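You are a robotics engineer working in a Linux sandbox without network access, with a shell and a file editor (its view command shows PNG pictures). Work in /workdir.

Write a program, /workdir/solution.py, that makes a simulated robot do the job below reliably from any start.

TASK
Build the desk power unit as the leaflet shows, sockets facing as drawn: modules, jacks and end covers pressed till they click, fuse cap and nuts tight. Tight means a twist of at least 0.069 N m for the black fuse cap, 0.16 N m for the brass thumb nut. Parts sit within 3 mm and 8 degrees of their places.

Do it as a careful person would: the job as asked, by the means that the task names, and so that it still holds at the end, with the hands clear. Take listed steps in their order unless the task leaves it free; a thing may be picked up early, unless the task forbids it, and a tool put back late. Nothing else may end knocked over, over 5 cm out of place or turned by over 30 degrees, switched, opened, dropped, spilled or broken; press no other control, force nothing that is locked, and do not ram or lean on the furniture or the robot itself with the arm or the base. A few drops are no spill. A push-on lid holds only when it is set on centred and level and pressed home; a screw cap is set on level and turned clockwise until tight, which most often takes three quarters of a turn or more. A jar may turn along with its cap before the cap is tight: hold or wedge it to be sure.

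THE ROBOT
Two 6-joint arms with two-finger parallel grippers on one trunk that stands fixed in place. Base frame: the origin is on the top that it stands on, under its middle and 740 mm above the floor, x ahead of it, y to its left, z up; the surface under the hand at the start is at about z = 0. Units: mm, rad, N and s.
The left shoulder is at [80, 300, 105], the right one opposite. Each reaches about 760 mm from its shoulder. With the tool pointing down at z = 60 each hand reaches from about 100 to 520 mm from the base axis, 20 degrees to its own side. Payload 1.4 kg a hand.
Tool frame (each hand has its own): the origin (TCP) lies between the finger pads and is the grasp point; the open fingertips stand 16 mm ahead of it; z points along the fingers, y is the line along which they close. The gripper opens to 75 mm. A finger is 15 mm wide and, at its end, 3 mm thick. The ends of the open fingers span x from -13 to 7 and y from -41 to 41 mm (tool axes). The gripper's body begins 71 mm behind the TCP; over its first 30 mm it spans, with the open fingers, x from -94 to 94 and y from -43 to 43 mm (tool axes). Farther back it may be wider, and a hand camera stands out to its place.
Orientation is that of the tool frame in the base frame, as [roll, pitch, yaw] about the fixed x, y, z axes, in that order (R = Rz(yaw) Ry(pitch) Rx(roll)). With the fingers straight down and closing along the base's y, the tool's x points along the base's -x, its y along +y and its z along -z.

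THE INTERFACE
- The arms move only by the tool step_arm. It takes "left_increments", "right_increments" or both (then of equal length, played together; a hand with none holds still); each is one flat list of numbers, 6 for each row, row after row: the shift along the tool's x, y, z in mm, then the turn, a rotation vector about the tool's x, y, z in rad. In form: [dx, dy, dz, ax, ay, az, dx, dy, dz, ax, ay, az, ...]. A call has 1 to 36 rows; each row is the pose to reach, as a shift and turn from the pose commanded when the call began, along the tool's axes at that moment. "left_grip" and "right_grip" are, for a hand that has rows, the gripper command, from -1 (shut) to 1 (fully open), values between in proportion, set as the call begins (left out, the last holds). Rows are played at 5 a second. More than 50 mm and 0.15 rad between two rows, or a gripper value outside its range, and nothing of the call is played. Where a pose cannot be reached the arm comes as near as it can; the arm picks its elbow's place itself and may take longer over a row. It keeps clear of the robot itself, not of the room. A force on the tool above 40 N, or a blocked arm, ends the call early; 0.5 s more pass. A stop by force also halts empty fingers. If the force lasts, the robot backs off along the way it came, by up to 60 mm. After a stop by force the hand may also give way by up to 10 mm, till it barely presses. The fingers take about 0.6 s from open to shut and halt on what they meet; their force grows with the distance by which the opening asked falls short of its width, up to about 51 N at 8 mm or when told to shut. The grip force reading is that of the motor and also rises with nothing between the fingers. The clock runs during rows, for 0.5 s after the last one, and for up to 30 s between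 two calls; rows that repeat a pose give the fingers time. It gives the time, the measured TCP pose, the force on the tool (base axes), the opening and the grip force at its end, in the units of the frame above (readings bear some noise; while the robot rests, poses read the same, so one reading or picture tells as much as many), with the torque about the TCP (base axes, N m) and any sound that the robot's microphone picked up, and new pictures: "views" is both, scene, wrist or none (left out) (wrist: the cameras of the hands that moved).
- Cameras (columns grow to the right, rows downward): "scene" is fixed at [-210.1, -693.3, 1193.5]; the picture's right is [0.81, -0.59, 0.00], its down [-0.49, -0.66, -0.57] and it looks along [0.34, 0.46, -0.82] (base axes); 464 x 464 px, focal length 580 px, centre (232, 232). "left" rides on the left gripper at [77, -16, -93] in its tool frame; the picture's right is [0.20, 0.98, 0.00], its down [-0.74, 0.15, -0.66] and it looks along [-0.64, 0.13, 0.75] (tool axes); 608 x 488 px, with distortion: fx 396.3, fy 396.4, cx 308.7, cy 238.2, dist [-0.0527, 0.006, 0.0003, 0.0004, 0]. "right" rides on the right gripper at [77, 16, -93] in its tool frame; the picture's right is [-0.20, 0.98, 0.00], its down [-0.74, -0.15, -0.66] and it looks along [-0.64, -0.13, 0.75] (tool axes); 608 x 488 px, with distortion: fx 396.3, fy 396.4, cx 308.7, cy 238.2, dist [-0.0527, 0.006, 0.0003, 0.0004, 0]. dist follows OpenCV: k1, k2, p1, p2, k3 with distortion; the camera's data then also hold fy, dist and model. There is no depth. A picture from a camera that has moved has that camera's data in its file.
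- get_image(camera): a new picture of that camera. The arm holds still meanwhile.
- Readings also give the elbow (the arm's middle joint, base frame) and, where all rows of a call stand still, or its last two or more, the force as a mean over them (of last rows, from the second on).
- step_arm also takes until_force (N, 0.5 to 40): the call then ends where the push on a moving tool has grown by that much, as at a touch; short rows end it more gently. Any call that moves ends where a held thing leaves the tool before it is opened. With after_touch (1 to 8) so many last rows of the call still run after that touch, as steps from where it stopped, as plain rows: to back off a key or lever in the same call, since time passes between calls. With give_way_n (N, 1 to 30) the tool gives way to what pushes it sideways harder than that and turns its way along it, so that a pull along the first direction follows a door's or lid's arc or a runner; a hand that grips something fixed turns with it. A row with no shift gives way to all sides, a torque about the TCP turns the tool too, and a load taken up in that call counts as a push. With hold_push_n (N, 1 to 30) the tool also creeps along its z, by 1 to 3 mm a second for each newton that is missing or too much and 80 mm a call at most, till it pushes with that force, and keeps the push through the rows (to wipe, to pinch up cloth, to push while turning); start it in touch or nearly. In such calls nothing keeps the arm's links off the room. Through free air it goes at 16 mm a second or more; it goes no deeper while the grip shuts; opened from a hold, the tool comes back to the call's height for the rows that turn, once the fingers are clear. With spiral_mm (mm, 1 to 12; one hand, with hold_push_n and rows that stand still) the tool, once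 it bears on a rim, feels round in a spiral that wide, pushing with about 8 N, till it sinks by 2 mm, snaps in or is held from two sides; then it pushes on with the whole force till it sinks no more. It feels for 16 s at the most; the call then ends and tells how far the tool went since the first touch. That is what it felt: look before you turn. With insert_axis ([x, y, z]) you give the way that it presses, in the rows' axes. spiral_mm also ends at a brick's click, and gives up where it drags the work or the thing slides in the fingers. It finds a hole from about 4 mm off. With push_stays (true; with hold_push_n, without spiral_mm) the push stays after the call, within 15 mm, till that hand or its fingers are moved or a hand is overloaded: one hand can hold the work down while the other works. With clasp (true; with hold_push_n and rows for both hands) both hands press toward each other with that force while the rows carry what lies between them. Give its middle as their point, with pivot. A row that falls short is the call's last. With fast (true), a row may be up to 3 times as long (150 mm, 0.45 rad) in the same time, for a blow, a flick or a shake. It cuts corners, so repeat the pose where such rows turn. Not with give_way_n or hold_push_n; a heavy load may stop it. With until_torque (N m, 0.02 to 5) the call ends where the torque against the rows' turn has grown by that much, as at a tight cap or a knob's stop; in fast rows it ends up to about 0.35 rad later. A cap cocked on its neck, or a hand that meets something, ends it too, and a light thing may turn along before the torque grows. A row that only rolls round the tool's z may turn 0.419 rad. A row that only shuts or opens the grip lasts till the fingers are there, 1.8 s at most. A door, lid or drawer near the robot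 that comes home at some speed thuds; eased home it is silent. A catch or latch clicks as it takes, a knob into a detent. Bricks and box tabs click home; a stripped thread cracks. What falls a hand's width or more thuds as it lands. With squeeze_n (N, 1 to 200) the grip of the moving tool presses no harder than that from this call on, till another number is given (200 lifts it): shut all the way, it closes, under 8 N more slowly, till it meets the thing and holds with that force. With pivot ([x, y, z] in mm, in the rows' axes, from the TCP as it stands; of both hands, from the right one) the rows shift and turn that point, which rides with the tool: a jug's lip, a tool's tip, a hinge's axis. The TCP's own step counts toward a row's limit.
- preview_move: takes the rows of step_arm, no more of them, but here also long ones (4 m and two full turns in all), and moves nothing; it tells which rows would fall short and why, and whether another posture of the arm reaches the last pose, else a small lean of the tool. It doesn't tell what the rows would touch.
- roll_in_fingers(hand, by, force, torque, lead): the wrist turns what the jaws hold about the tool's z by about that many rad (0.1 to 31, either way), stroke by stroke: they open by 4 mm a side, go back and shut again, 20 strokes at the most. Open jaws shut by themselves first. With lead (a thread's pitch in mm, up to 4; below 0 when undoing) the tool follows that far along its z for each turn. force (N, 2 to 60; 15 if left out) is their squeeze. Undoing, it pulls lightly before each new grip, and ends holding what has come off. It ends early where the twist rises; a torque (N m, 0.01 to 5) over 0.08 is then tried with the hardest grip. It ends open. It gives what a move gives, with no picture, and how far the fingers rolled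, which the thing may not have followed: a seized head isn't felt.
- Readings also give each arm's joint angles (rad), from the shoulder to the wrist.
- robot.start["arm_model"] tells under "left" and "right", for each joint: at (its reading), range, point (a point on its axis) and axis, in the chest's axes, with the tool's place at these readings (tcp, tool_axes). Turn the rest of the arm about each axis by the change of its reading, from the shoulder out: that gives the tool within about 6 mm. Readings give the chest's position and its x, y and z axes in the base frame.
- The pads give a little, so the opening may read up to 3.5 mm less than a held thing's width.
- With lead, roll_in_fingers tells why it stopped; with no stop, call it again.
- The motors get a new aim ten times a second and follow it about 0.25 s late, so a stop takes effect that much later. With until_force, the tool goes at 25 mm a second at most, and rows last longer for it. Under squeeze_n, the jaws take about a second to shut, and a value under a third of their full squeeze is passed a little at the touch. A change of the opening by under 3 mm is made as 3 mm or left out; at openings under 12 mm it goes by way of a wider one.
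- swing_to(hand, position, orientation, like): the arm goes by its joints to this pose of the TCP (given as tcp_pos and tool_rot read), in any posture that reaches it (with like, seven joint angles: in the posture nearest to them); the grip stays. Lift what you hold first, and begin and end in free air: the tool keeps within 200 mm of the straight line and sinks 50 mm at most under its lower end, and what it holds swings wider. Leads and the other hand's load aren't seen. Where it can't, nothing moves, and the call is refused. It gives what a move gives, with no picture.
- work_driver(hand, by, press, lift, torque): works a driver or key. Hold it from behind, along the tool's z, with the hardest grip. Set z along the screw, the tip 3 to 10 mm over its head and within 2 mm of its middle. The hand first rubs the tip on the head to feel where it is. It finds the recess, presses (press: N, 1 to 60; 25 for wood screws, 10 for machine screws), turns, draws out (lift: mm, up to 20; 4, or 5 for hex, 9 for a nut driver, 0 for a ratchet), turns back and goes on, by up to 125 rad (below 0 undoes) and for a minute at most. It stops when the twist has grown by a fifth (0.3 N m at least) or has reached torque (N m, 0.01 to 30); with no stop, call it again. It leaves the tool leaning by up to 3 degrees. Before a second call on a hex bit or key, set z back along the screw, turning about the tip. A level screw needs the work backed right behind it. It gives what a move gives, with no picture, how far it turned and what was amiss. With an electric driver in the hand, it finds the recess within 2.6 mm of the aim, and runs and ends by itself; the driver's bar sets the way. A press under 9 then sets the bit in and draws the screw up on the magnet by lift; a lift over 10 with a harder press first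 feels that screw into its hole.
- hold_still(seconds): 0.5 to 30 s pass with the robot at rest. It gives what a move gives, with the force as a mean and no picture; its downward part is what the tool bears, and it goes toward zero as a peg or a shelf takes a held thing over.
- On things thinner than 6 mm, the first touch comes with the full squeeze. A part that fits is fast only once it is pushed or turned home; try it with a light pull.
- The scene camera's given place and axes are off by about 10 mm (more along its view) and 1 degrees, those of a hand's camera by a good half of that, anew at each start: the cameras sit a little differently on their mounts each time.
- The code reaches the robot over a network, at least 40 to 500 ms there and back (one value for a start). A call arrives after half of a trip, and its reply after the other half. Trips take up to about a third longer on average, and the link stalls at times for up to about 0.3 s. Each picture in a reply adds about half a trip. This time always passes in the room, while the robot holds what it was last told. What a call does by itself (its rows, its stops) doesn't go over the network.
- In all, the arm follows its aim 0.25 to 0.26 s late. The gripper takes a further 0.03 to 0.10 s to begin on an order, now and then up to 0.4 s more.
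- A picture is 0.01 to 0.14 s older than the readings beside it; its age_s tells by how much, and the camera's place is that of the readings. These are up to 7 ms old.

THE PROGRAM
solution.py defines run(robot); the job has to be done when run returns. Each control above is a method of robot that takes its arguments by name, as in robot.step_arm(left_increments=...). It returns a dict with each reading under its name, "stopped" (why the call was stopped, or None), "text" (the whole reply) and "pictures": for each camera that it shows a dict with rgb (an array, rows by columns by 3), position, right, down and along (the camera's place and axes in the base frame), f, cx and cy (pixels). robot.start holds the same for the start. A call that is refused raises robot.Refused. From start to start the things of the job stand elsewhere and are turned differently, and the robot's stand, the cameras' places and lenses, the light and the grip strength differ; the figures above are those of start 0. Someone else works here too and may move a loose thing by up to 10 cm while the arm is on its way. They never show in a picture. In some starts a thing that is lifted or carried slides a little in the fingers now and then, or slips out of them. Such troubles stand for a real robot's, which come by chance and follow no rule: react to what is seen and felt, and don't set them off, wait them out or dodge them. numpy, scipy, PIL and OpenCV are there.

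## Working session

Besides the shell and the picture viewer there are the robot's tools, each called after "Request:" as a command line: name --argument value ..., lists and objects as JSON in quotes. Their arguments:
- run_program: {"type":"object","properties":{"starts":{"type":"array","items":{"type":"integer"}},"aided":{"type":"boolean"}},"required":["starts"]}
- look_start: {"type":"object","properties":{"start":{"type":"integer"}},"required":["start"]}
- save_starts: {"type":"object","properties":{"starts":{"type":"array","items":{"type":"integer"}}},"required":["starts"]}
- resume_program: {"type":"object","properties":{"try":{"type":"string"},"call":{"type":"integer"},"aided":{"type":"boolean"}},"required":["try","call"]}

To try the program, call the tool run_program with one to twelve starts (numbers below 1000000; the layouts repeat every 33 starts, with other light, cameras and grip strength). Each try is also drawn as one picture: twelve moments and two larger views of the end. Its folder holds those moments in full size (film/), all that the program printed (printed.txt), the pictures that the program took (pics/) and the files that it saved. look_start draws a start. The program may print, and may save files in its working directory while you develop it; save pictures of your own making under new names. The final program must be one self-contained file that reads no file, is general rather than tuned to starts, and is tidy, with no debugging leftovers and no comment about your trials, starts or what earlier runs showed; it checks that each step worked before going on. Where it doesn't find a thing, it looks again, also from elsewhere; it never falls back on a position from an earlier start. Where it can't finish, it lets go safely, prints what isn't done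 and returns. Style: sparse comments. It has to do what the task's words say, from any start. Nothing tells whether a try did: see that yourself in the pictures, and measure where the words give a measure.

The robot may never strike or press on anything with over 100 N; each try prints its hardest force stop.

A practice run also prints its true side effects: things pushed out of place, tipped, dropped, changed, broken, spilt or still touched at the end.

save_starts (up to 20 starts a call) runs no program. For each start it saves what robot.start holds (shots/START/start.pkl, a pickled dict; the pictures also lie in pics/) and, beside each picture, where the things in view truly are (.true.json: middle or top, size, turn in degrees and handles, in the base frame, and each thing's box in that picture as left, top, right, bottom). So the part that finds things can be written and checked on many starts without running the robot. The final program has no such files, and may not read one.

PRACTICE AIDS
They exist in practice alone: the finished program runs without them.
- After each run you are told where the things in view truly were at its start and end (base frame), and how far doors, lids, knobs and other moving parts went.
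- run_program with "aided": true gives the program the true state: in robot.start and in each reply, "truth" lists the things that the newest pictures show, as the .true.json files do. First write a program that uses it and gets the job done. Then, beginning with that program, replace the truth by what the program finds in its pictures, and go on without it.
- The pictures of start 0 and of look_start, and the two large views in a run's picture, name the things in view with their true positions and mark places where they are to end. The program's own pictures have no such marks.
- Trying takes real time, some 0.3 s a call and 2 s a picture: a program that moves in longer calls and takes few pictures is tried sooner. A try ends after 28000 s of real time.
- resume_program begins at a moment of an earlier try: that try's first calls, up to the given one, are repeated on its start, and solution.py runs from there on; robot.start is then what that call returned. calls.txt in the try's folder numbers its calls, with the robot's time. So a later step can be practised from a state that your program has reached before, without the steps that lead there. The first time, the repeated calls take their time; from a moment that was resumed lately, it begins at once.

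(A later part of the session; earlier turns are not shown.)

```bash
cd /workdir && cat src/55_find.py src/30_vision.py
```

```text
# ---------------------------------------------------------------- finding things

CELL, CORNER, CELLS = 2., np.array([-260., -900.]), (560, 900)
ON_TOP = np.array([1., 1, 0, 0, 0, 0.03])


def cells(points):
    return (points[..., :2] - CORNER) / CELL


def fill(image, points, value):
    cv2.fillConvexPoly(image, cv2.convexHull(np.int32(points[:, 1::-1] * 16 + 0.5)), value, shift=4)


def overhead(view, labels, z):
    """The labels of a view laid onto the map at a height."""
    K = np.array([[view.focal[0], 0, view.middle[0]], [0, view.focal[1], view.middle[1]], [0, 0, 1]])
    H = K @ inv(view.pose)[:3] @ np.array([[0, CELL, CORNER[0]], [CELL, 0, CORNER[1]], [0, 0, z], [0, 0, 1]])
    steep = view.rays(grid(*[np.arange(4, n, 8) for n in view.size]))[..., 2].T < -0.45
    labels = labels * cv2.resize(np.uint8(steep), labels.shape[::-1])
    return cv2.warpPerspective(labels, H, CELLS[::-1], flags=cv2.INTER_NEAREST | cv2.WARP_INVERSE_MAP)


def unexplained(view, bodies, margin=2):
    return view.labels * ~(view.cover([(b.shape, b.pose) for b in bodies], margin) & (view.labels > SHADE))


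def find_long(kind, views, bodies):
    """Slides and turns the footprint of the housing or the frame over what the views show."""
    maps = np.array([overhead(view, unexplained(view, bodies), 8) for view in views])
    field = np.float32(((maps > SHADE).sum(0) - np.isin(maps, (BARE, SHADE)).sum(0)) / ((maps > HIDDEN).sum(0) + 0.3))
    field = cv2.resize(field, None, fx=0.5, fy=0.5, interpolation=cv2.INTER_AREA)
    found = []
    for yaw in np.arange(-180, 0, 1.5) * DEG:
        inside = np.zeros((131, 131), np.uint8)
        for solid in kind.shape.solids:
            fill(inside, apply(turn(z=yaw), solid) / (2 * CELL) + 65, 1)
        ring = cv2.dilate(inside, disc(3)) - cv2.dilate(inside, disc(1))
        _, score, _, at = cv2.minMaxLoc(cv2.filter2D(field, -1, np.float32(inside / inside.sum() - ring / ring.sum())))
        found.append((score, shift(*CORNER + (np.array(at[::-1]) * 2 + 0.5) * CELL) @ turn(z=yaw)))
    score, at = max(found, key=lambda pair: pair[0])
    return Body(kind, at) if score > 0.7 else None


def agreement(view, body, scene):
    """By how many pixels the colours go better with the body than without it, and how many it shows."""
    outline = view.project(apply(body.pose, body.shape.points))
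    low, high = np.clip(outline.min(0), 0, view.size), np.clip(outline.max(0), 0, view.size)
    step = max(np.sqrt(np.prod(high - low) / 900), 1)
    pixels = grid(np.arange(low[0], high[0], step), np.arange(low[1], high[1], step)).reshape(-1, 2)
    _, _, paint, owner = view.cast(pixels, [body] + [b for b in scene if b is not body])
    labels = view.label_at(pixels)
    own = (owner == 0) & (MISFIT[0, labels] + MISFIT[paint, labels] > 0)
    return np.array([(MISFIT[0, labels] - MISFIT[paint, labels])[own].sum(), own.sum()]) * step ** 2


def near(bodies, spot, reach):
    return [b for b in bodies if norm(b.centre - spot) < b.shape.radius + reach]


def compare(guesses, views, scene, reaches=(6, 3)):
    """Fits rival guesses at one thing. Returns those that hold, each after its score."""
    rows = []
    for body in guesses:
        body.loosen(4 * ON_TOP)
        traces = fit([(view, body) for view in views], scene, reaches)
        rows.append([sum(t.support() * t.weight.sum() for t in traces), sum(t.weight.sum() for t in traces),
                     *sum(agreement(view, body, scene) for view in views)])
    found, sought, gain, area = np.array(rows).T + 1e-6
    close = norm(views[0].eye - guesses[0].centre) < 220
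    upended = [(b.pose[2, 2] < -0.9) * (-0.04 if close and b.kind is NUT else 0.15) for b in guesses]
    scores = (found - 0.55 * sought) / sought.max() + gain / area.max() - upended
    shiny = np.array([body.kind is FUSE for body in guesses])
    coloured = (gain > np.where(found > 0.8 * sought, 0, 0.5) * area) & (area > 40)
    good = (found > (0.55 + 0.1 * shiny) * sought) & (shiny | coloured)
    return [(scores[i], guesses[i]) for i in np.flatnonzero(good)]


def orient(view, body, scene):
    """Turns a cap or cover end for end if its dark opening shows on the other face than believed."""
    hx, hy, _ = body.shape.marks[0][1].max(0)
    rim, darker = (hx + 0.8, 0.52) if body.kind.round else (hx + 1.85, 0.7)
    lines = spins(18)[:9] if body.kind.round else [shift(y=y) for y in np.linspace(hx - hy, hy - hx, 9)]
    for z, sign in (0, 1), (body.shape.high[2], -1):
        points = np.array([apply(body.pose @ line, [(x, 0, z) for x in (-rim, rim, -hx / 3, hx / 3)]) for line in lines])
        pixels, shown = view.project(points), view.sees(points, [body] + scene).all(1)
        width = min(cv2.minAreaRect(np.float32(pixels[:, :2]).reshape(-1, 2))[1])
        if shown.sum() > 2 and width > 6:
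            levels = view.sample(pixels)[shown].mean((0, 2))
            body.certainty += sign * width ** 2 * np.sign(darker * levels[:2].min() - levels[2:].mean())
    if body.certainty < 0:
        body.place(body.pose @ shift(z=body.shape.high[2]) @ turn(y=np.pi))
    body.certainty = min(abs(body.certainty), 400)


def read_number(view, body, scene):
    """Turns the number module end for end if its leading nought, the fuller digit, shows at the other end than believed."""
    points = np.array([apply(twin, FIRST_DIGIT) for twin in body.pose @ spins(2)])
    if unit(view.eye - points[0, 0]) @ body.pose[:3, 2] > 0.4 and view.sees(points, [body] + scene).all():
        first, last = view.sample(view.project(points))[..., 0].mean(1)
        body.place(body.pose @ turn(z=np.pi * (last > first)))
        body.certainty = 1.


def likely(blob):
    guesses = sorted((guess for kind in LOOSE for guess in blob.guesses(kind)), key=lambda pair: pair[0])
    return [body for misfit, body in guesses[:20] if misfit < min(1.5 * guesses[0][0] + 0.8, 6)]


def surplus(guess, bodies):
    """What speaks against a guess because all of its kind are known already."""
    return 0.2 * (sum(body.kind is guess.kind for body in bodies) >= guess.kind.count)


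def discover(fresh, views, bodies, allowed, most=3):
    """New bodies for the blobs that the known ones leave unexplained in the fresh views, each judged in `most` views."""
    new, tried = [], []
    for by_colour, alone in (False, 0.85), (True, 0.6), (True, 0.25):
        found = [b for view in fresh for b in blobs(view, unexplained(view, bodies + new), by_colour)]
        for blob in sorted((b for b in found if b.alone > alone and allowed(b)), key=lambda b: -b.merit):
            spot, scene = blob.spot, near(bodies + new, blob.spot, 120)
            if np.mean(blob.view.cast(blob.pixels, scene)[3] >= 0) > 0.3 or sum(norm(t - spot) < 25 for t in tried) > 2:
                continue
            labels = {v: v.label_at(v.project(spot)) for v in views if v is not blob.view and norm(v.eye - spot) < 700}
            others = sorted((v for v in labels if labels[v] > SHADE), key=lambda v: norm(v.eye - spot))
            guesses = likely(blob) if list(labels.values()).count(BARE) <= len(others) + 1 else []
            if guesses:
                tried.append(spot)
                rivals = compare(guesses, [blob.view] + others[:most - 1], scene)
                for score, body in sorted(rivals, key=lambda pair: surplus(pair[1], bodies + new) - pair[0]):
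                    if not any(overlap(body, other) for other in scene):
                        body.merit, body.score = blob.merit, score
                        new.append(body)
                        break
    return new


def find_fuse(view, bodies, allowed):
    """The fuse mirrors the top, so only specks of it may stand out. Tries it on each speck, standing and lying."""
    rests, found = [FUSE.rests[0], *spins(24)[:12] @ FUSE.rests[1]], []
    for blob in blobs(view, unexplained(view, bodies, 4), least=3):
        if blob.size < 18 and blob.alone > 0.6 and blob.range < 420 and allowed(blob):
            scene = near(bodies, blob.spot, 120)
            guesses = [Body(FUSE, shift(*(view.on_level(blob.middle, point[2]) - point)[:2]) @ rest)
                       for rest in rests for point in apply(rest, np.outer((4, 16, 28), UP))]
            found += [pair for pair in compare(guesses, [view], scene) if not any(overlap(pair[1], b) for b in scene)]
    return [body for _, body in sorted(found, key=lambda pair: -pair[0])[:1]]


def overlap(body, other):
    inner = body.shape.centre + np.array([0, 0.4, 0.75])[:, None, None] * (body.shape.points - body.shape.centre)
    depth = apply(inv(other.pose) @ body.pose, inner.reshape(-1, 3)) @ other.shape.normals.T - other.shape.offsets
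    return bool((np.maximum.reduceat(depth, other.shape.starts, 1) < 0).any())


def support(traces):
    return sum(t.support() * t.weight.sum() for t in traces) / (sum(t.weight.sum() for t in traces) + 1e-6)


def in_sight(view, bodies, reach):
    return [b for b in near(bodies, view.eye, reach) if view.shows(view.project(apply(b.pose, b.shape.points))).any()]


def fit_best(view, body, scene, starts, spread, reaches):
    """Fits a body from each of these poses, and leaves it where it fits best."""
    tries = []
    for start in starts:
        body.place(start)
        body.loosen(spread)
        tries.append((support(fit([(view, body)], scene, reaches)), body.pose))
    body.score, at = max(tries, key=lambda pair: pair[0])
    body.place(at)


def fit_group(group, rough, views, others):
    """Fits bodies that are joined to the first of them, from several places near a rough pose. Returns the support."""
    offsets, tries = [inv(group[0].pose) @ body.pose for body in group], []
    for x, y in itertools.product(range(-42, 43, 14), (-10, 10)):
        drift = Unknown(6)
        for body, offset in zip(group, offsets):
            body.place(rough @ shift(x, y) @ offset)
            body.free(adjoint(inv(offset)) * 8 * ON_TOP, drift)
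        for view in views:
            view.place(view.home)
            view.free(adjoint(inv(view.arm.mount)) * SLACK)
        traces = fit([(view, body) for view in views for body in in_sight(view, group, 500)], group + others, (16, 8, 3))
        tries.append((support(traces), group[0].pose))
    score, at = max(tries, key=lambda pair: pair[0])
    for body, offset in zip(group, offsets):
        body.place(at @ offset)
    return score


def calibrate(views, bodies, reaches):
    """Fits the arms' errors and all bodies to all views at once."""
    for view in views:
        view.arm.slack = np.zeros(6)
        view.arm.anchor(view, SLACK, learn=True)
    for body in bodies:
        body.loosen(8 * ON_TOP)
    traces = fit([(view, body) for view in views for body in in_sight(view, bodies, 560)], bodies, reaches)
    for node in views + bodies:
        node.place(node.pose)
    return traces


# ---------------------------------------------------------------- fitting edges

OPPONENT = np.array([[1 / 3, 1 / 3, 1 / 3], [0.7, -0.7, 0], [0.4, 0.4, -0.8]], np.float32)


class Unknown:
    """Numbers that a fit finds, each expected near zero with unit spread."""

    def __init__(self, size):
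        self.value = np.zeros(size)


class Node:
    """A pose that a fit may change: its home, moved by a matrix times each of its unknowns."""

    def __init__(self, at):
        self.place(at)

    def place(self, at):
        self.home, self.pose, self.terms = at, at, []

    def free(self, play, unknown=None):
        self.terms.append((unknown or Unknown(play.shape[1]), play))
        self.update()

    def update(self):
        if self.terms:
            self.pose = self.home @ from_twist(sum(play @ unknown.value for unknown, play in self.terms))


class Body(Node):
    def __init__(self, kind, at):
        super().__init__(at)
        self.kind, self.shape = kind, kind.shape
        self.merit = self.score = self.certainty = 0.

    @property
    def centre(self):
        return apply(self.pose, self.shape.centre)

    def loosen(self, spread, axes=None):
        """Frees the body about its centre, along the base's axes or the given ones."""
        self.place(self.pose)
        spread = np.array(spread, float)
        self.free((adjoint(inv(self.pose) @ pose(axes, self.centre)) * spread)[:, spread > 0])


class View(Node):
    """One undistorted picture and the pose of its camera."""

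    def __init__(self, picture, at):
        super().__init__(at)
        self.focal = np.array([picture['f'], picture.get('fy', picture['f'])])
        self.middle = np.array([picture['cx'], picture['cy']])
        K = np.array([[self.focal[0], 0, self.middle[0]], [0, self.focal[1], self.middle[1]], [0, 0, 1]])
        self.size = np.array(picture['rgb'].shape[1::-1])
        maps = cv2.initUndistortRectifyMap(K, np.array(picture.get('dist', np.zeros(5)), float), None, K,
                                           tuple(map(int, self.size)), cv2.CV_32FC1)
        image = cv2.remap(np.uint8(picture['rgb']), *maps, cv2.INTER_CUBIC, borderMode=cv2.BORDER_REPLICATE)
        self.rgb = cv2.GaussianBlur(image, (0, 0), 0.6)
        self.hand = []
        self.labels = self.arm = self.read = None

    @property
    def eye(self):
        return self.pose[:3, 3]

    def project(self, points):
        local = apply(inv(self.pose), points)
        return local[..., :2] / np.maximum(local[..., 2:], 1) * self.focal + self.middle

    def rays(self, pixels):
        flat = (np.asarray(pixels, float) - self.middle) / self.focal
        return unit(np.concatenate([flat, np.ones(flat.shape[:-1] + (1,))], -1)) @ self.pose[:3, :3].T

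    def on_level(self, pixels, z):
        rays, eye = self.rays(pixels), self.eye
        return eye + rays * (z - eye[2]) / np.minimum(rays[..., 2:], -1e-3)

    def shows(self, pixels, border=3):
        return ((pixels > border) & (pixels < self.size - 1 - border)).all(-1)

    def sample(self, pixels):
        grid = np.float32(pixels).reshape(len(pixels), -1, 2)
        values = cv2.remap(self.rgb, grid, None, cv2.INTER_LINEAR, borderMode=cv2.BORDER_REPLICATE)
        return np.float32(values).reshape(pixels.shape[:-1] + (3,))

    def label_at(self, pixels, labels=None):
        column, row = np.moveaxis(np.clip(np.rint(pixels), 0, self.size - 1).astype(int), -1, 0)
        return (self.labels if labels is None else labels)[row, column]

    def cover(self, things, margin):
        """The pixels behind these pairs of shape and pose."""
        mask = np.zeros(self.rgb.shape[:2], np.uint8)
        for shape, at in things:
            for solid in shape.solids:
                local = apply(inv(self.pose) @ at, solid)
                front, back = local[local[:, 2] > 5], local[local[:, 2] <= 5][:, None]
                if len(front):
                    cut = front + (back - front) * (front[:, 2:] - 5) / (front[:, 2:] - back[..., 2:])
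                    local = np.vstack([front, cut.reshape(-1, 3)])
                    outline = cv2.convexHull(np.int32(local[:, :2] / local[:, 2:] * self.focal + self.middle + 0.5))
                    cv2.fillConvexPoly(mask, outline, 1)
        return cv2.dilate(mask, disc(margin)) > 0

    def cast(self, pixels, bodies):
        """What each pixel should show: distance, normal, paint and the index of the body (-1: the top)."""
        rays, eye = self.rays(pixels), self.eye
        distance = (eye[2] + 4) / np.maximum(-rays[:, 2], 1e-3)
        normal, paint, owner = np.tile(UP, (len(rays), 1)), np.zeros(len(rays), int), np.full(len(rays), -1)
        things = [(b.shape, b.pose) for b in bodies] + [(shape, self.pose @ at) for shape, at in self.hand]
        for index, (shape, at) in enumerate(things):
            towards = apply(at, shape.centre) - eye
            close = np.flatnonzero(towards @ towards - (rays @ towards) ** 2 < shape.radius ** 2)
            if len(close):
                d, n, p = shape.cast(apply(inv(at), eye), rays[close] @ at[:3, :3])
                first = d < distance[close]
                close = close[first]
                distance[close], normal[close], paint[close] = d[first], n[first] @ at[:3, :3].T, p[first]
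                owner[close] = index
        return distance, normal, paint, owner

    def sees(self, points, bodies):
        """Which of these points on the bodies' faces are in plain view."""
        pixels = self.project(points)
        distance = self.cast(pixels.reshape(-1, 2), bodies)[0].reshape(points.shape[:-1])
        return (np.abs(distance - norm(points - self.eye)) < 0.5) & self.shows(pixels)


class Trace:
    """Points on the edges of a body that a view should show, and the edges found across them."""

    def __init__(self, view, body, scene, spacing=5., most=500):
        self.view, self.body = view, body
        shape, eye = body.shape, view.eye
        front = shape.normals @ apply(inv(body.pose), eye) > shape.offsets
        one, other = front[shape.face_a], front[shape.face_b]
        edge = np.flatnonzero(np.where(shape.smooth, one != other, one | other))
        a, b = apply(body.pose, shape.a[edge]), apply(body.pose, shape.b[edge])
        closest = a + (b - a) * np.clip(((eye - a) * (b - a)).sum(1) / norm(b - a) ** 2, 0, 1)[:, None]
        count = np.ceil(norm(b - a) / norm(closest - eye) * view.focal[0] / spacing - 0.3).astype(int)
        self.edge = np.repeat(edge, count)
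        self.share = (np.arange(count.sum()) - np.repeat(np.cumsum(count) - count, count) + 0.5) / np.repeat(count, count)
        along = shape.b[self.edge] - shape.a[self.edge]
        self.points = shape.a[self.edge] + along * self.share[:, None]
        self.pixels = view.project(apply(body.pose, self.points))
        step = view.project(apply(body.pose, self.points + along / np.repeat(count, count)[:, None])) - self.pixels
        self.across = unit(step)[:, ::-1] * (1, -1)
        self.weight = np.minimum(norm(step) / 5, 1) / np.sqrt(1 + np.repeat(count, count) / 12)
        self.contrast = np.zeros((len(self.edge), 3))
        shown = np.flatnonzero(view.shows(self.pixels) & (self.weight > 0.08))
        self.keep(shown[::len(shown) // (2 * most) + 1])
        if len(self.edge):
            self.drop_hidden([body] + [b for b in scene if b is not body])

    def keep(self, chosen):
        for name in ('edge', 'share', 'points', 'pixels', 'across', 'weight', 'contrast'):
            setattr(self, name, getattr(self, name)[chosen])

    def drop_hidden(self, scene):
        n = len(self.edge)
        sides = np.vstack([self.pixels + k * self.across for k in (0.5, -0.5, 0, 2.5, -2.5)])
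        distance, normal, paint, owner = (v.reshape(5, n, *v.shape[1:]) for v in self.view.cast(sides, scene))
        depth = norm(apply(self.body.pose, self.points) - self.view.eye)
        own = (owner[:2] == 0).any(0) & (distance[2] > depth - 0.3)
        crease = 1 - (normal[0] * normal[1]).sum(1)
        step = np.abs(distance[0] - distance[1]) > 1.5 + depth / 150
        colours = PALETTE[paint[:2]]
        self.contrast = (colours[0] - colours[1]) @ OPPONENT.T / colours.mean((0, 2))[:, None]
        self.contrast[:, 0] -= np.clip(self.contrast[:, 0], -0.45, 0.45)
        self.contrast[norm(self.contrast) < 0.3] = 0
        plain = paint[0] == paint[1]
        self.weight = self.weight * np.where(plain, np.where((crease > 0.5) | step, 0.6, 0.25), 1)
        self.keep(own & (~plain | (crease > 0.1) | step) & (owner < len(scene)).all(0))

    def response(self, pixels, reach):
        """Strength of the edge at each whole step across, up to `reach` pixels to both sides."""
        steps = np.arange(-reach - 1, reach + 2)[:, None, None] * self.across[:, None, None, :]
        taps = np.array([-1.6, 0, 1.6])[:, None] * (self.across[:, ::-1] * (1, -1))[:, None, None, :]
        profile = self.view.sample(pixels[:, None, None, :] + steps + taps).mean(2) @ OPPONENT.T
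        slope = profile[:, 2:] - profile[:, :-2]
        signed = np.maximum((slope * unit(self.contrast)[:, None]).sum(2), 0)
        strength = np.where(self.contrast.any(1)[:, None], signed, norm(slope))
        return strength, ndimage.uniform_filter1d(profile[:, 1:-1, 0], 5, axis=1) + 40

    def search(self, reach):
        strength, level = self.response(self.pixels, reach + 1)
        before, here, after = strength[:, :-2], strength[:, 1:-1], strength[:, 2:]
        peaks = np.where((here >= before) & (here > after), here / level[:, 1:-1], 0)
        best = np.argsort(-peaks, 1)[:, :4]
        offset = np.arange(-reach, reach + 1) + (after - before) / np.maximum(4 * here - 2 * before - 2 * after, 1e-6)
        peaks = np.take_along_axis(peaks, best, 1)
        self.belief = peaks ** 2 / (peaks ** 2 + 0.05 ** 2) * (0.6 + 0.4 * np.minimum(peaks / 0.25, 1))
        self.found = (self.pixels * self.across).sum(1)[:, None] + np.take_along_axis(offset, best, 1)

    def match(self, blur):
        """Each point's distance from its edge, and the trust in it."""
        pixels = self.view.project(apply(self.body.pose, self.points))
        miss = (pixels * self.across).sum(1)[:, None] - self.found
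        odds = self.belief * np.exp(-0.5 * np.minimum((miss / blur) ** 2, 50))
        total = odds.sum(1) + 1e-12
        return (odds * miss).sum(1) / total, total / (total + 0.15)

    def equations(self, blur):
        """Normal equations for a small move of the body in the camera's frame."""
        miss, trust = self.match(blur)
        local = apply(inv(self.view.pose) @ self.body.pose, self.points)
        flat = self.across * self.view.focal / local[:, 2:]
        push = np.c_[flat, -(flat * local[:, :2]).sum(1) / local[:, 2]]
        J = np.c_[push, np.cross(local, push)]
        weighted = J.T * (trust * self.weight / blur ** 2)
        return weighted @ J, weighted @ miss

    def support(self):
        """The share of the edges that were found where they belong."""
        return float(self.match(0.9)[1] @ self.weight / (0.87 * self.weight.sum()))


def refine(traces, blurs):
    """Moves the views and bodies of the traces till the edges agree."""
    nodes = list(dict.fromkeys(n for t in traces for n in (t.view, t.body)))
    unknowns = list(dict.fromkeys(u for n in nodes for u, _ in n.terms))
    if not unknowns:
        return
    ends = np.cumsum([len(u.value) for u in unknowns])
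    slots = {u: np.arange(end - len(u.value), end) for u, end in zip(unknowns, ends)}
    for blur in blurs:
        H, g = np.eye(ends[-1]), np.concatenate([u.value for u in unknowns])
        for t in traces:
            if t.view.terms or t.body.terms:
                h, b = t.equations(blur)
                carry = adjoint(inv(t.view.pose) @ t.body.pose)
                J = np.hstack([-play for _, play in t.view.terms] + [carry @ play for _, play in t.body.terms])
                slot = np.concatenate([slots[u] for u, _ in t.view.terms + t.body.terms])
                np.add.at(H, np.ix_(slot, slot), J.T @ h @ J)
                np.add.at(g, slot, J.T @ b)
        step = -np.linalg.solve(H, g)
        for u in unknowns:
            u.value = u.value + step[slots[u]]
        for n in nodes:
            n.update()


def fit(pairs, scene, reaches=(8, 3)):
    """Fits pairs of a view and a body, seeking edges ever nearer. Returns the last traces."""
    traces = []
    for reach in reaches:
        traces = [t for t in (Trace(view, body, scene) for view, body in pairs) if len(t.edge) > 5]
        for t in traces:
            t.search(reach)
        if traces:
            refine(traces, np.geomspace(reach / 2, max(reach / 7, 0.7), 6))
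    return traces
```

```bash
cd /workdir && cat src/35_colour.py src/20_shapes.py src/x14.py src/x7.py src/x11.py tmp/d3.py tmp/sub.py tmp/lib.py
```

```text
# ---------------------------------------------------------------- colours

HIDDEN, BARE, SHADE, DARK, DULL, LIGHT = range(6)
HUES = dict(red=15, orange=39, yellow=80, green=180, blue=250, purple=320)
CHROMA = np.array([[-0.5, 1, -0.5], [1, 0, -1]], np.float32)


def misfits():
    """How badly each paint goes with each label of a pixel."""
    names = ['hidden', 'top', 'shade', 'dark', 'dull', 'light', *HUES]
    cost = np.array([[float(name not in (paint, 'hidden')) for name in names] for paint in PAINTS])
    for paints, row in (('finger black', (0, 0.35, 0.7)), ('hole', (0, 0.6, 0.9)), ('white', (0.8, 0.25, 0)),
                        ('grey', (0.3, 0, 0.3)), ('metal', (0.2, 0, 0)), ('slate', (0, 0, 0.5))):
        cost[[PAINTS.index(paint) for paint in paints.split()], DARK:LIGHT + 1] = row
    for paints, row in ('orange wood', (0, 0.4)), ('yellow brass', (0.4, 0)):
        cost[[PAINTS.index(paint) for paint in paints.split()], LIGHT + 2:LIGHT + 4] = row
    cost[[PAINTS.index(paint) for paint in 'top black hole slate grey metal'.split()], SHADE] = 0
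    return cost


MISFIT = misfits()


def chroma(rgb):
    return cv2.transform(cv2.log(cv2.GaussianBlur(np.float32(rgb), (0, 0), 0.9) + 8), CHROMA)


def spread_from(values, mask, width):
    """A smooth field through the values under the mask."""
    small = cv2.resize(np.float32(np.dstack([values * mask, mask])), None, fx=1 / 8, fy=1 / 8,
                       interpolation=cv2.INTER_AREA)
    small = cv2.GaussianBlur(small, (0, 0), width / 8) + 0.01 * small.mean((0, 1))
    return cv2.resize(small[..., 0] / (small[..., 1] + 1e-9), mask.shape[::-1])


def top_tone(views):
    """The top's own greenness and warmth in one camera."""
    samples = np.vstack([chroma(view.rgb)[:300:6, ::6].reshape(-1, 2) for view in views])
    tone = np.array([np.quantile(samples[:, 0], 0.85), np.median(samples[:, 1])])
    for _ in range(5):
        tone = np.median(samples[np.abs(samples[:, 0] - tone[0]) < 0.03], 0)
    return np.float32(tone)


def label(view, tone):
    """Sorts the pixels of a view by colour. Shadows keep the top's tone, and glare changes it only gradually."""
    green, warm = cv2.split(chroma(view.rgb) - tone)
    hidden = view.cover([(shape, view.pose @ at) for shape, at in view.hand], 4)
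    hidden[:2] = hidden[-2:] = hidden[:, :2] = hidden[:, -2:] = True
    plain = (np.abs(warm) < 0.2) & (green < 0.12) & ~hidden
    bare = plain & (green > -0.04)
    value = np.float32(view.rgb[..., 1])
    level = spread_from(value, bare, 30)
    for _ in range(2):
        bare = plain & (green > np.minimum(spread_from(green, bare, 20), 0) * (value > 0.8 * level) - 0.04)
    rgb = np.float32(view.rgb) * np.exp(np.linalg.pinv(CHROMA) @ np.float32((0.09, -0.08) - tone))
    hue, saturation, peak = cv2.split(cv2.cvtColor(rgb, cv2.COLOR_RGB2HSV))
    labels = np.where(saturation * peak > 0.25 * peak + 5, LIGHT + 1 + np.digitize(hue, list(HUES.values())) % len(HUES),
                      DARK + (value > 0.55 * level) * 1 + (value > 1.1 * level))
    labels = np.where(cv2.medianBlur(np.uint8(bare), 3), BARE + (value < 0.75 * level) + (value < 0.47 * level), labels)
    labels[hidden] = HIDDEN
    view.labels = np.uint8(labels)


class Blob:
    """A patch of one view that is not the bare top."""
    AROUND = spins(16)[:, :2, 0]

    def __init__(self, view, pixels, rim):
        self.view, self.middle = view, pixels.mean(0)
        self.alone = np.isin(rim, (BARE, SHADE)).mean()
        self.shares = np.bincount(view.label_at(pixels), minlength=MISFIT.shape[1]) / len(pixels)
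        self.extent = (pixels @ self.AROUND.T).max(0)
        self.pixels = pixels[::len(pixels) // 60 + 1]
        ray = view.rays(self.middle)
        self.steep, self.range = -ray[2], norm(view.on_level(self.middle, 12) - view.eye)
        self.size = np.sqrt(len(pixels) * (ray @ view.pose[:3, 2]) ** 3) * self.range / view.focal[0]
        self.height = np.clip(self.size / 3.2, 7, 20)
        self.merit = self.alone ** 3 * np.sqrt(max(self.steep, 0)) / self.range

    @property
    def spot(self):
        return self.view.on_level(self.middle, self.height)

    def guesses(self, kind):
        """Poses in which a thing of this kind has about the blob's outline, each with its misfit in mm."""
        if self.shares @ MISFIT[np.unique(kind.shape.paints)].min(0) > 0.55:
            return []
        found, yaws = [], spins(48)
        for rest in kind.rests:
            twins = len(kind.twins) if abs(rest[2, 2]) > 0.9 else 1
            spot = self.view.on_level(self.middle, apply(rest, kind.shape.centre)[2])
            poses = shift(*spot[:2]) @ yaws[:len(yaws) // twins] @ rest
            points = kind.shape.points @ poses[:, :3, :3].transpose(0, 2, 1) + poses[:, None, :3, 3]
            miss = self.extent - (self.view.project(points) @ self.AROUND.T).max(1)
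            slope = self.AROUND @ (self.view.project(spot + np.eye(3)[:2]) - self.view.project(spot)).T
            step = miss @ np.linalg.pinv(slope).T
            misfit = np.sqrt(((miss - step @ slope.T) ** 2).mean(1)) * self.range / self.view.focal[0]
            for k in np.flatnonzero((misfit <= np.roll(misfit, 1)) & (misfit <= np.roll(misfit, -1))):
                found.append((misfit[k], Body(kind, shift(*step[k]) @ poses[k])))
        return found


def blobs(view, labels, by_colour=False, least=10):
    masks = [labels > SHADE]
    if by_colour:
        masks += [labels == DARK, (labels > SHADE) & (labels <= LIGHT)] + [labels == LIGHT + 1 + k for k in range(len(HUES))]
    found = []
    for mask in masks:
        _, numbers, boxes, _ = cv2.connectedComponentsWithStats(cv2.morphologyEx(np.uint8(mask), cv2.MORPH_OPEN, disc(1)))
        for number, (x, y, w, h, area) in enumerate(boxes[1:], 1):
            if area > 0.6 * least ** 2:
                x0, y0 = max(x - 5, 0), max(y - 5, 0)
                window = np.s_[y0:y + h + 5, x0:x + w + 5]
                own = np.uint8(numbers[window] == number)
                rim = labels[window][cv2.dilate(own, disc(5)) > cv2.dilate(own, disc(3))]
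                blob = Blob(view, np.argwhere(own)[:, ::-1] + (x0, y0), np.r_[rim, HIDDEN])
                if least < blob.size < 100 and blob.steep > 0.4 and blob.range < 750 and blob.alone > 0.25 and all(
                        np.abs(blob.extent - other.extent).max() > 2.5 for other in found):
                    found.append(blob)
    return found


# ---------------------------------------------------------------- shapes

COLOURS = dict(top=(105, 130, 115), finger=(52, 52, 52), black=(38, 38, 38), hole=(18, 18, 18), slate=(58, 59, 62),
               white=(195, 195, 188), grey=(105, 107, 110), metal=(135, 136, 138), red=(165, 35, 30),
               yellow=(195, 165, 25), blue=(35, 70, 160), green=(35, 130, 50), orange=(200, 110, 30),
               purple=(110, 50, 145), brass=(140, 110, 20), wood=(165, 120, 70))
PAINTS = list(COLOURS)
PALETTE = np.array(list(COLOURS.values()), float)


def square(hx, hy, z, x=0., y=0.):
    return np.array([[x - hx, y - hy, z], [x + hx, y - hy, z], [x + hx, y + hy, z], [x - hx, y + hy, z]], float)


def circle(r, z, x=0., y=0., n=12):
    a = np.arange(n) * 2 * np.pi / n
    r = r * (1 + (np.pi / n) ** 2 / 3)
    return np.c_[x + r * np.cos(a), y + r * np.sin(a), np.full(n, float(z))]


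def box(colour, hx, hy, z0, z1, x=0., y=0., chamfer=0.):
    foot = [square(hx - chamfer, hy - chamfer, z0, x, y)] if chamfer else []
    return colour, foot + [square(hx, hy, z0 + chamfer, x, y), square(hx, hy, z1, x, y)]


def turned(colour, profile, x=0.):
    return colour, [circle(r, z, x) for r, z in profile]


def facing(polygon):
    return unit(np.cross(polygon, np.roll(polygon, -1, 0)).sum(0))


class Shape:
    """Convex solids, each a stack of rings, with flat marks for holes and labels."""

    def __init__(self, solids, marks=()):
        self.solids = [np.vstack(rings) for _, rings in solids]
        self.marks = [(PAINTS.index(colour), ring, facing(ring)) for colour, ring in marks]
        faces, paints, edges, self.starts = [], [], [], []
        for colour, rings in solids:
            first, n, last = len(faces), len(rings[0]), len(rings) - 1
            self.starts.append(first)
            faces += [rings[0][::-1], rings[-1]]
            for k, i in itertools.product(range(last + 1), range(n)):
                j, side = (i + 1) % n, first + 2 + k * n
                edges.append((rings[k][i], rings[k][j], side - n + i if k else first,
                              side + i if k < last else first + 1, False))
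                if k < last:
                    faces.append(np.array([rings[k][i], rings[k][j], rings[k + 1][j], rings[k + 1][i]]))
                    edges.append((rings[k][j], rings[k + 1][j], side + i, side + j, n > 4))
            paints += [PAINTS.index(colour)] * (len(faces) - first)
        self.normals = np.array([facing(f) for f in faces])
        self.offsets = np.array([n @ f.mean(0) for n, f in zip(self.normals, faces)])
        self.paints = np.array(paints)
        self.owner = np.searchsorted(self.starts, np.arange(len(faces)), 'right') - 1
        for _, ring, normal in self.marks:
            host = int(np.argmax(self.normals @ normal))
            edges += [(a, b, host, host, False) for a, b in zip(ring, np.roll(ring, -1, 0))]
        self.a, self.b, self.face_a, self.face_b, self.smooth = (np.array(column) for column in zip(*edges))
        self.points = np.vstack(self.solids)
        self.low, self.high = self.points.min(0), self.points.max(0)
        self.centre = (self.low + self.high) / 2
        self.radius = norm(self.points - self.centre).max()

    def cast(self, eye, rays):
        """Distance, face normal and paint where each ray first meets the shape."""
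        slope = rays @ self.normals.T
        t = (self.offsets - self.normals @ eye) / np.where(np.abs(slope) < 1e-9, 1e-9, slope)
        enter = np.where(slope < 0, t, -1e9)
        near = np.maximum.reduceat(enter, self.starts, 1)
        near[(near > np.minimum.reduceat(np.where(slope < 0, 1e9, t), self.starts, 1)) | (near < 0)] = np.inf
        solid, distance = near.argmin(1), near.min(1)
        face = np.where(self.owner == solid[:, None], enter, -2e9).argmax(1)
        paint, hit = self.paints[face], eye + rays * np.minimum(distance, 1e6)[:, None]
        for colour, ring, normal in self.marks:
            inward = np.cross(normal, np.roll(ring, -1, 0) - ring)
            inside = (hit @ inward.T > (ring * inward).sum(1)).all(1)
            paint[inside & (np.abs((hit - ring[0]) @ normal) < 0.01)] = colour
        return distance, self.normals[face], paint




class Dropped(BaseException): pass
_travel0, _armed = Mover.travel, []
def _clumsy(self, arm, tool, *a, **k):
    if arm.held and _armed and sys._getframe(1).f_code.co_name == 'guide':
        rng = _armed.pop()
        way = self.way(arm, inverse(arm.side, arm.aim(tool))[0])
        rows = paced([arm.command, *forward(arm.side, way[1:])])
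        spots = np.array([arm.truly(r) @ arm.hold @ np.r_[arm.held.shape.centre, 1] for r in rows])[:, :3] * (1, 1, 0) + 4 * UP
        ok = np.flatnonzero(self.world.distance(spots, self.world.built[:1], 20) < 3)
        i = max(rng.choice(ok) - 2, 1)
        self.play(arm, rows[:i])
        print('leant: forced drop at', (arm.tool @ arm.hold)[:3, 3].round(), i, len(rows))
        self.play(arm, [rows[i] @ turn(*rng.normal(0, .04, 3))] * 4, min(self.width + 15, 75)); self.wait(arm, 5, 0)
        raise DROP('the held thing left the tool')
    return _travel0(self, arm, tool, *a, **k)
Mover.travel = _clumsy
DROP = Dropped


def run(robot):
    rng = np.random.default_rng(int(robot.start['pictures']['scene']['rgb'].sum()))
    with Log():
        b = Builder(Tap(robot))
        print('views', len(b.survey())); summary(b); checkpoint(b, 'survey')
        k = int(rng.choice([0, 1, 2, 3, 4, 5, 6, 9, 9, 9, 10]))
        drops = list(range(k, 9, 3)) if k < 9 else [k, 12, 14, 17, 18]
        for i in list(range(k)) + drops:
            print(f'#### STEP {i} {STEPS[i].kind.name}')
            _armed[:] = [rng] * (i in drops)
            try:
                b.install(STEPS[i])
            except Dropped:
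                arm = next(a for a in b.rig.arms if a.held)
                b.last = arm.held.kind, arm.tool @ arm.hold
                b.recover(keep=False)
                b.shots = []
                for _ in range(4):
                    b.search(b.shots, STEPS[i].kind)
                checkpoint(b, f'drop {i}')
                b.shots = []


def run(robot):
    with Log():
        b = Builder(Tap(robot))
        print('views', len(b.survey())); summary(b); checkpoint(b, 'survey')
        go(b)


_travel0, _dropped, _rng = Mover.travel, set(), np.random.default_rng(5)
def _clumsy(self, arm, tool, *a, **k):
    key = len(self.world.built)
    if arm.held and key not in _dropped and _rng.random() < 0.7:
        way = self.way(arm, inverse(arm.side, arm.aim(tool))[0])
        spots = (arm.tools(way) @ arm.hold @ np.r_[arm.held.shape.centre, 1])[:, :3] * (1, 1, 0)
        ok = np.flatnonzero(self.world.openness(spots, arm.held) > 12)
        if arm.held.kind is FRAME: ok = [1, 2]
        if len(ok):
            _dropped.add(key)
            self.play(arm, paced([arm.command, *forward(arm.side, way[:_rng.choice(ok) + 1])]))
            print('leant: forced drop at', (arm.tool @ arm.hold)[:3, 3].round())
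            self.wait(arm, 4, min(self.width + 15, 75)); self.wait(arm, 5, 0)
            raise Failed('the held thing left the tool')
    return _travel0(self, arm, tool, *a, **k)
Mover.travel = _clumsy


def run(robot):
    with Log():
        b = Builder(Tap(robot))
        print('views', len(b.survey())); summary(b); checkpoint(b, 'survey')
        go(b)
import os;os.environ['QUIET']='1'
from lib import *
for d,n,i,c in pickle.load(open('d1.pkl','rb')):
    b=load_state(f'{d}/ck_{n}.pkl');kind,at=b.last;w=b.world;old=list(w.loose);out=[]
    for k in range(1,5):
        w.revise(b.shots[:k])
        out.append(' '.join(f'{x.kind.name[:6]}{x.centre.round().astype(int)}:{x.score:.2f}' for x in w.loose if x not in old and (x.kind is kind or c is not None and norm(x.centre-c)<60)))
    print(d[-2:],i,kind.name[:8],c,'|',' | '.join(o if j==0 or o!=out[j-1] else '=' for j,o in enumerate(out)))
def sub(f,a,b,n=1):
    import glob
    f=glob.glob(f'/workdir/src/{f}*.py')[0]
    s=open(f).read(); assert s.count(a)>=1,(f,a); open(f,'w').write(s.replace(a,b) if n==0 else s.replace(a,b,n))
def cut(f,a,b,new):
    import glob
    f=glob.glob(f'/workdir/src/{f}*.py')[0]
    s=open(f).read(); i=s.index(a); j=s.index(b,i+1) if b else len(s); open(f,'w').write(s[:i]+new+s[j:])
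import os
os.environ['OMP_NUM_THREADS']=os.environ['OPENBLAS_NUM_THREADS']='1'
import pickle,glob,json,time,sys
for f in sorted(glob.glob('/workdir/src/[0-9]*.py'))+['/workdir/src/dev.py']: exec(compile(open(f).read(),f,'exec'))
def pose_of(r,h): return pose(Rotation.from_euler('xyz',r[h+'_tool_rot']).as_matrix(),r[h+'_tcp_pos'])
def sheet(ims,c,f='/workdir/tmp/m.png',k=1):
    ims=list(ims)
    while len(ims)%c: ims.append(ims[0]*0)
    g=np.vstack([np.hstack(ims[i:i+c]) for i in range(0,len(ims),c)])
    cv2.imwrite(f,cv2.resize(g,None,fx=k,fy=k,interpolation=cv2.INTER_AREA))
LC=np.uint8([(0,0,0),(110,140,110),(80,100,80),(50,50,50),(140,140,140),(255,255,255),(0,0,255),(0,128,255),(0,255,255),(0,255,0),(255,0,0),(255,0,200)])
def plan_view(w,text=''):
    im=np.zeros(CELLS+(3,),np.uint8);im[w.inside>0]=(70,90,70);im[(w.votes>.3)]+=np.uint8((40,50,40));im[(w.votes<-.3)&(w.inside<0)]=(0,0,70)
    for b in [w.stand]+w.bodies:
        for s,p in zip(b.shape.solids,b.shape.paints[b.shape.starts]): fill(im,cells(apply(b.pose,s)),tuple(PALETTE[p][::-1]*1.25))
    im=im[::-1,::-1][50:-50,40:-40].copy();cv2.putText(im,text,(4,26),0,1,(0,255,255),2)
    return im
def at_call(run,ck,n):
    """state of a checkpoint with the reply of call n"""
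    b=load_state(f'/workdir/runs/{run}/ck_{ck}.pkl'); b.rig.robot=Replay('/workdir/runs/'+run,n); b.rig.reply=b.rig.robot.start
    for a in b.rig.arms: a.slack=np.zeros(6); a.command=a.read
    return b
```

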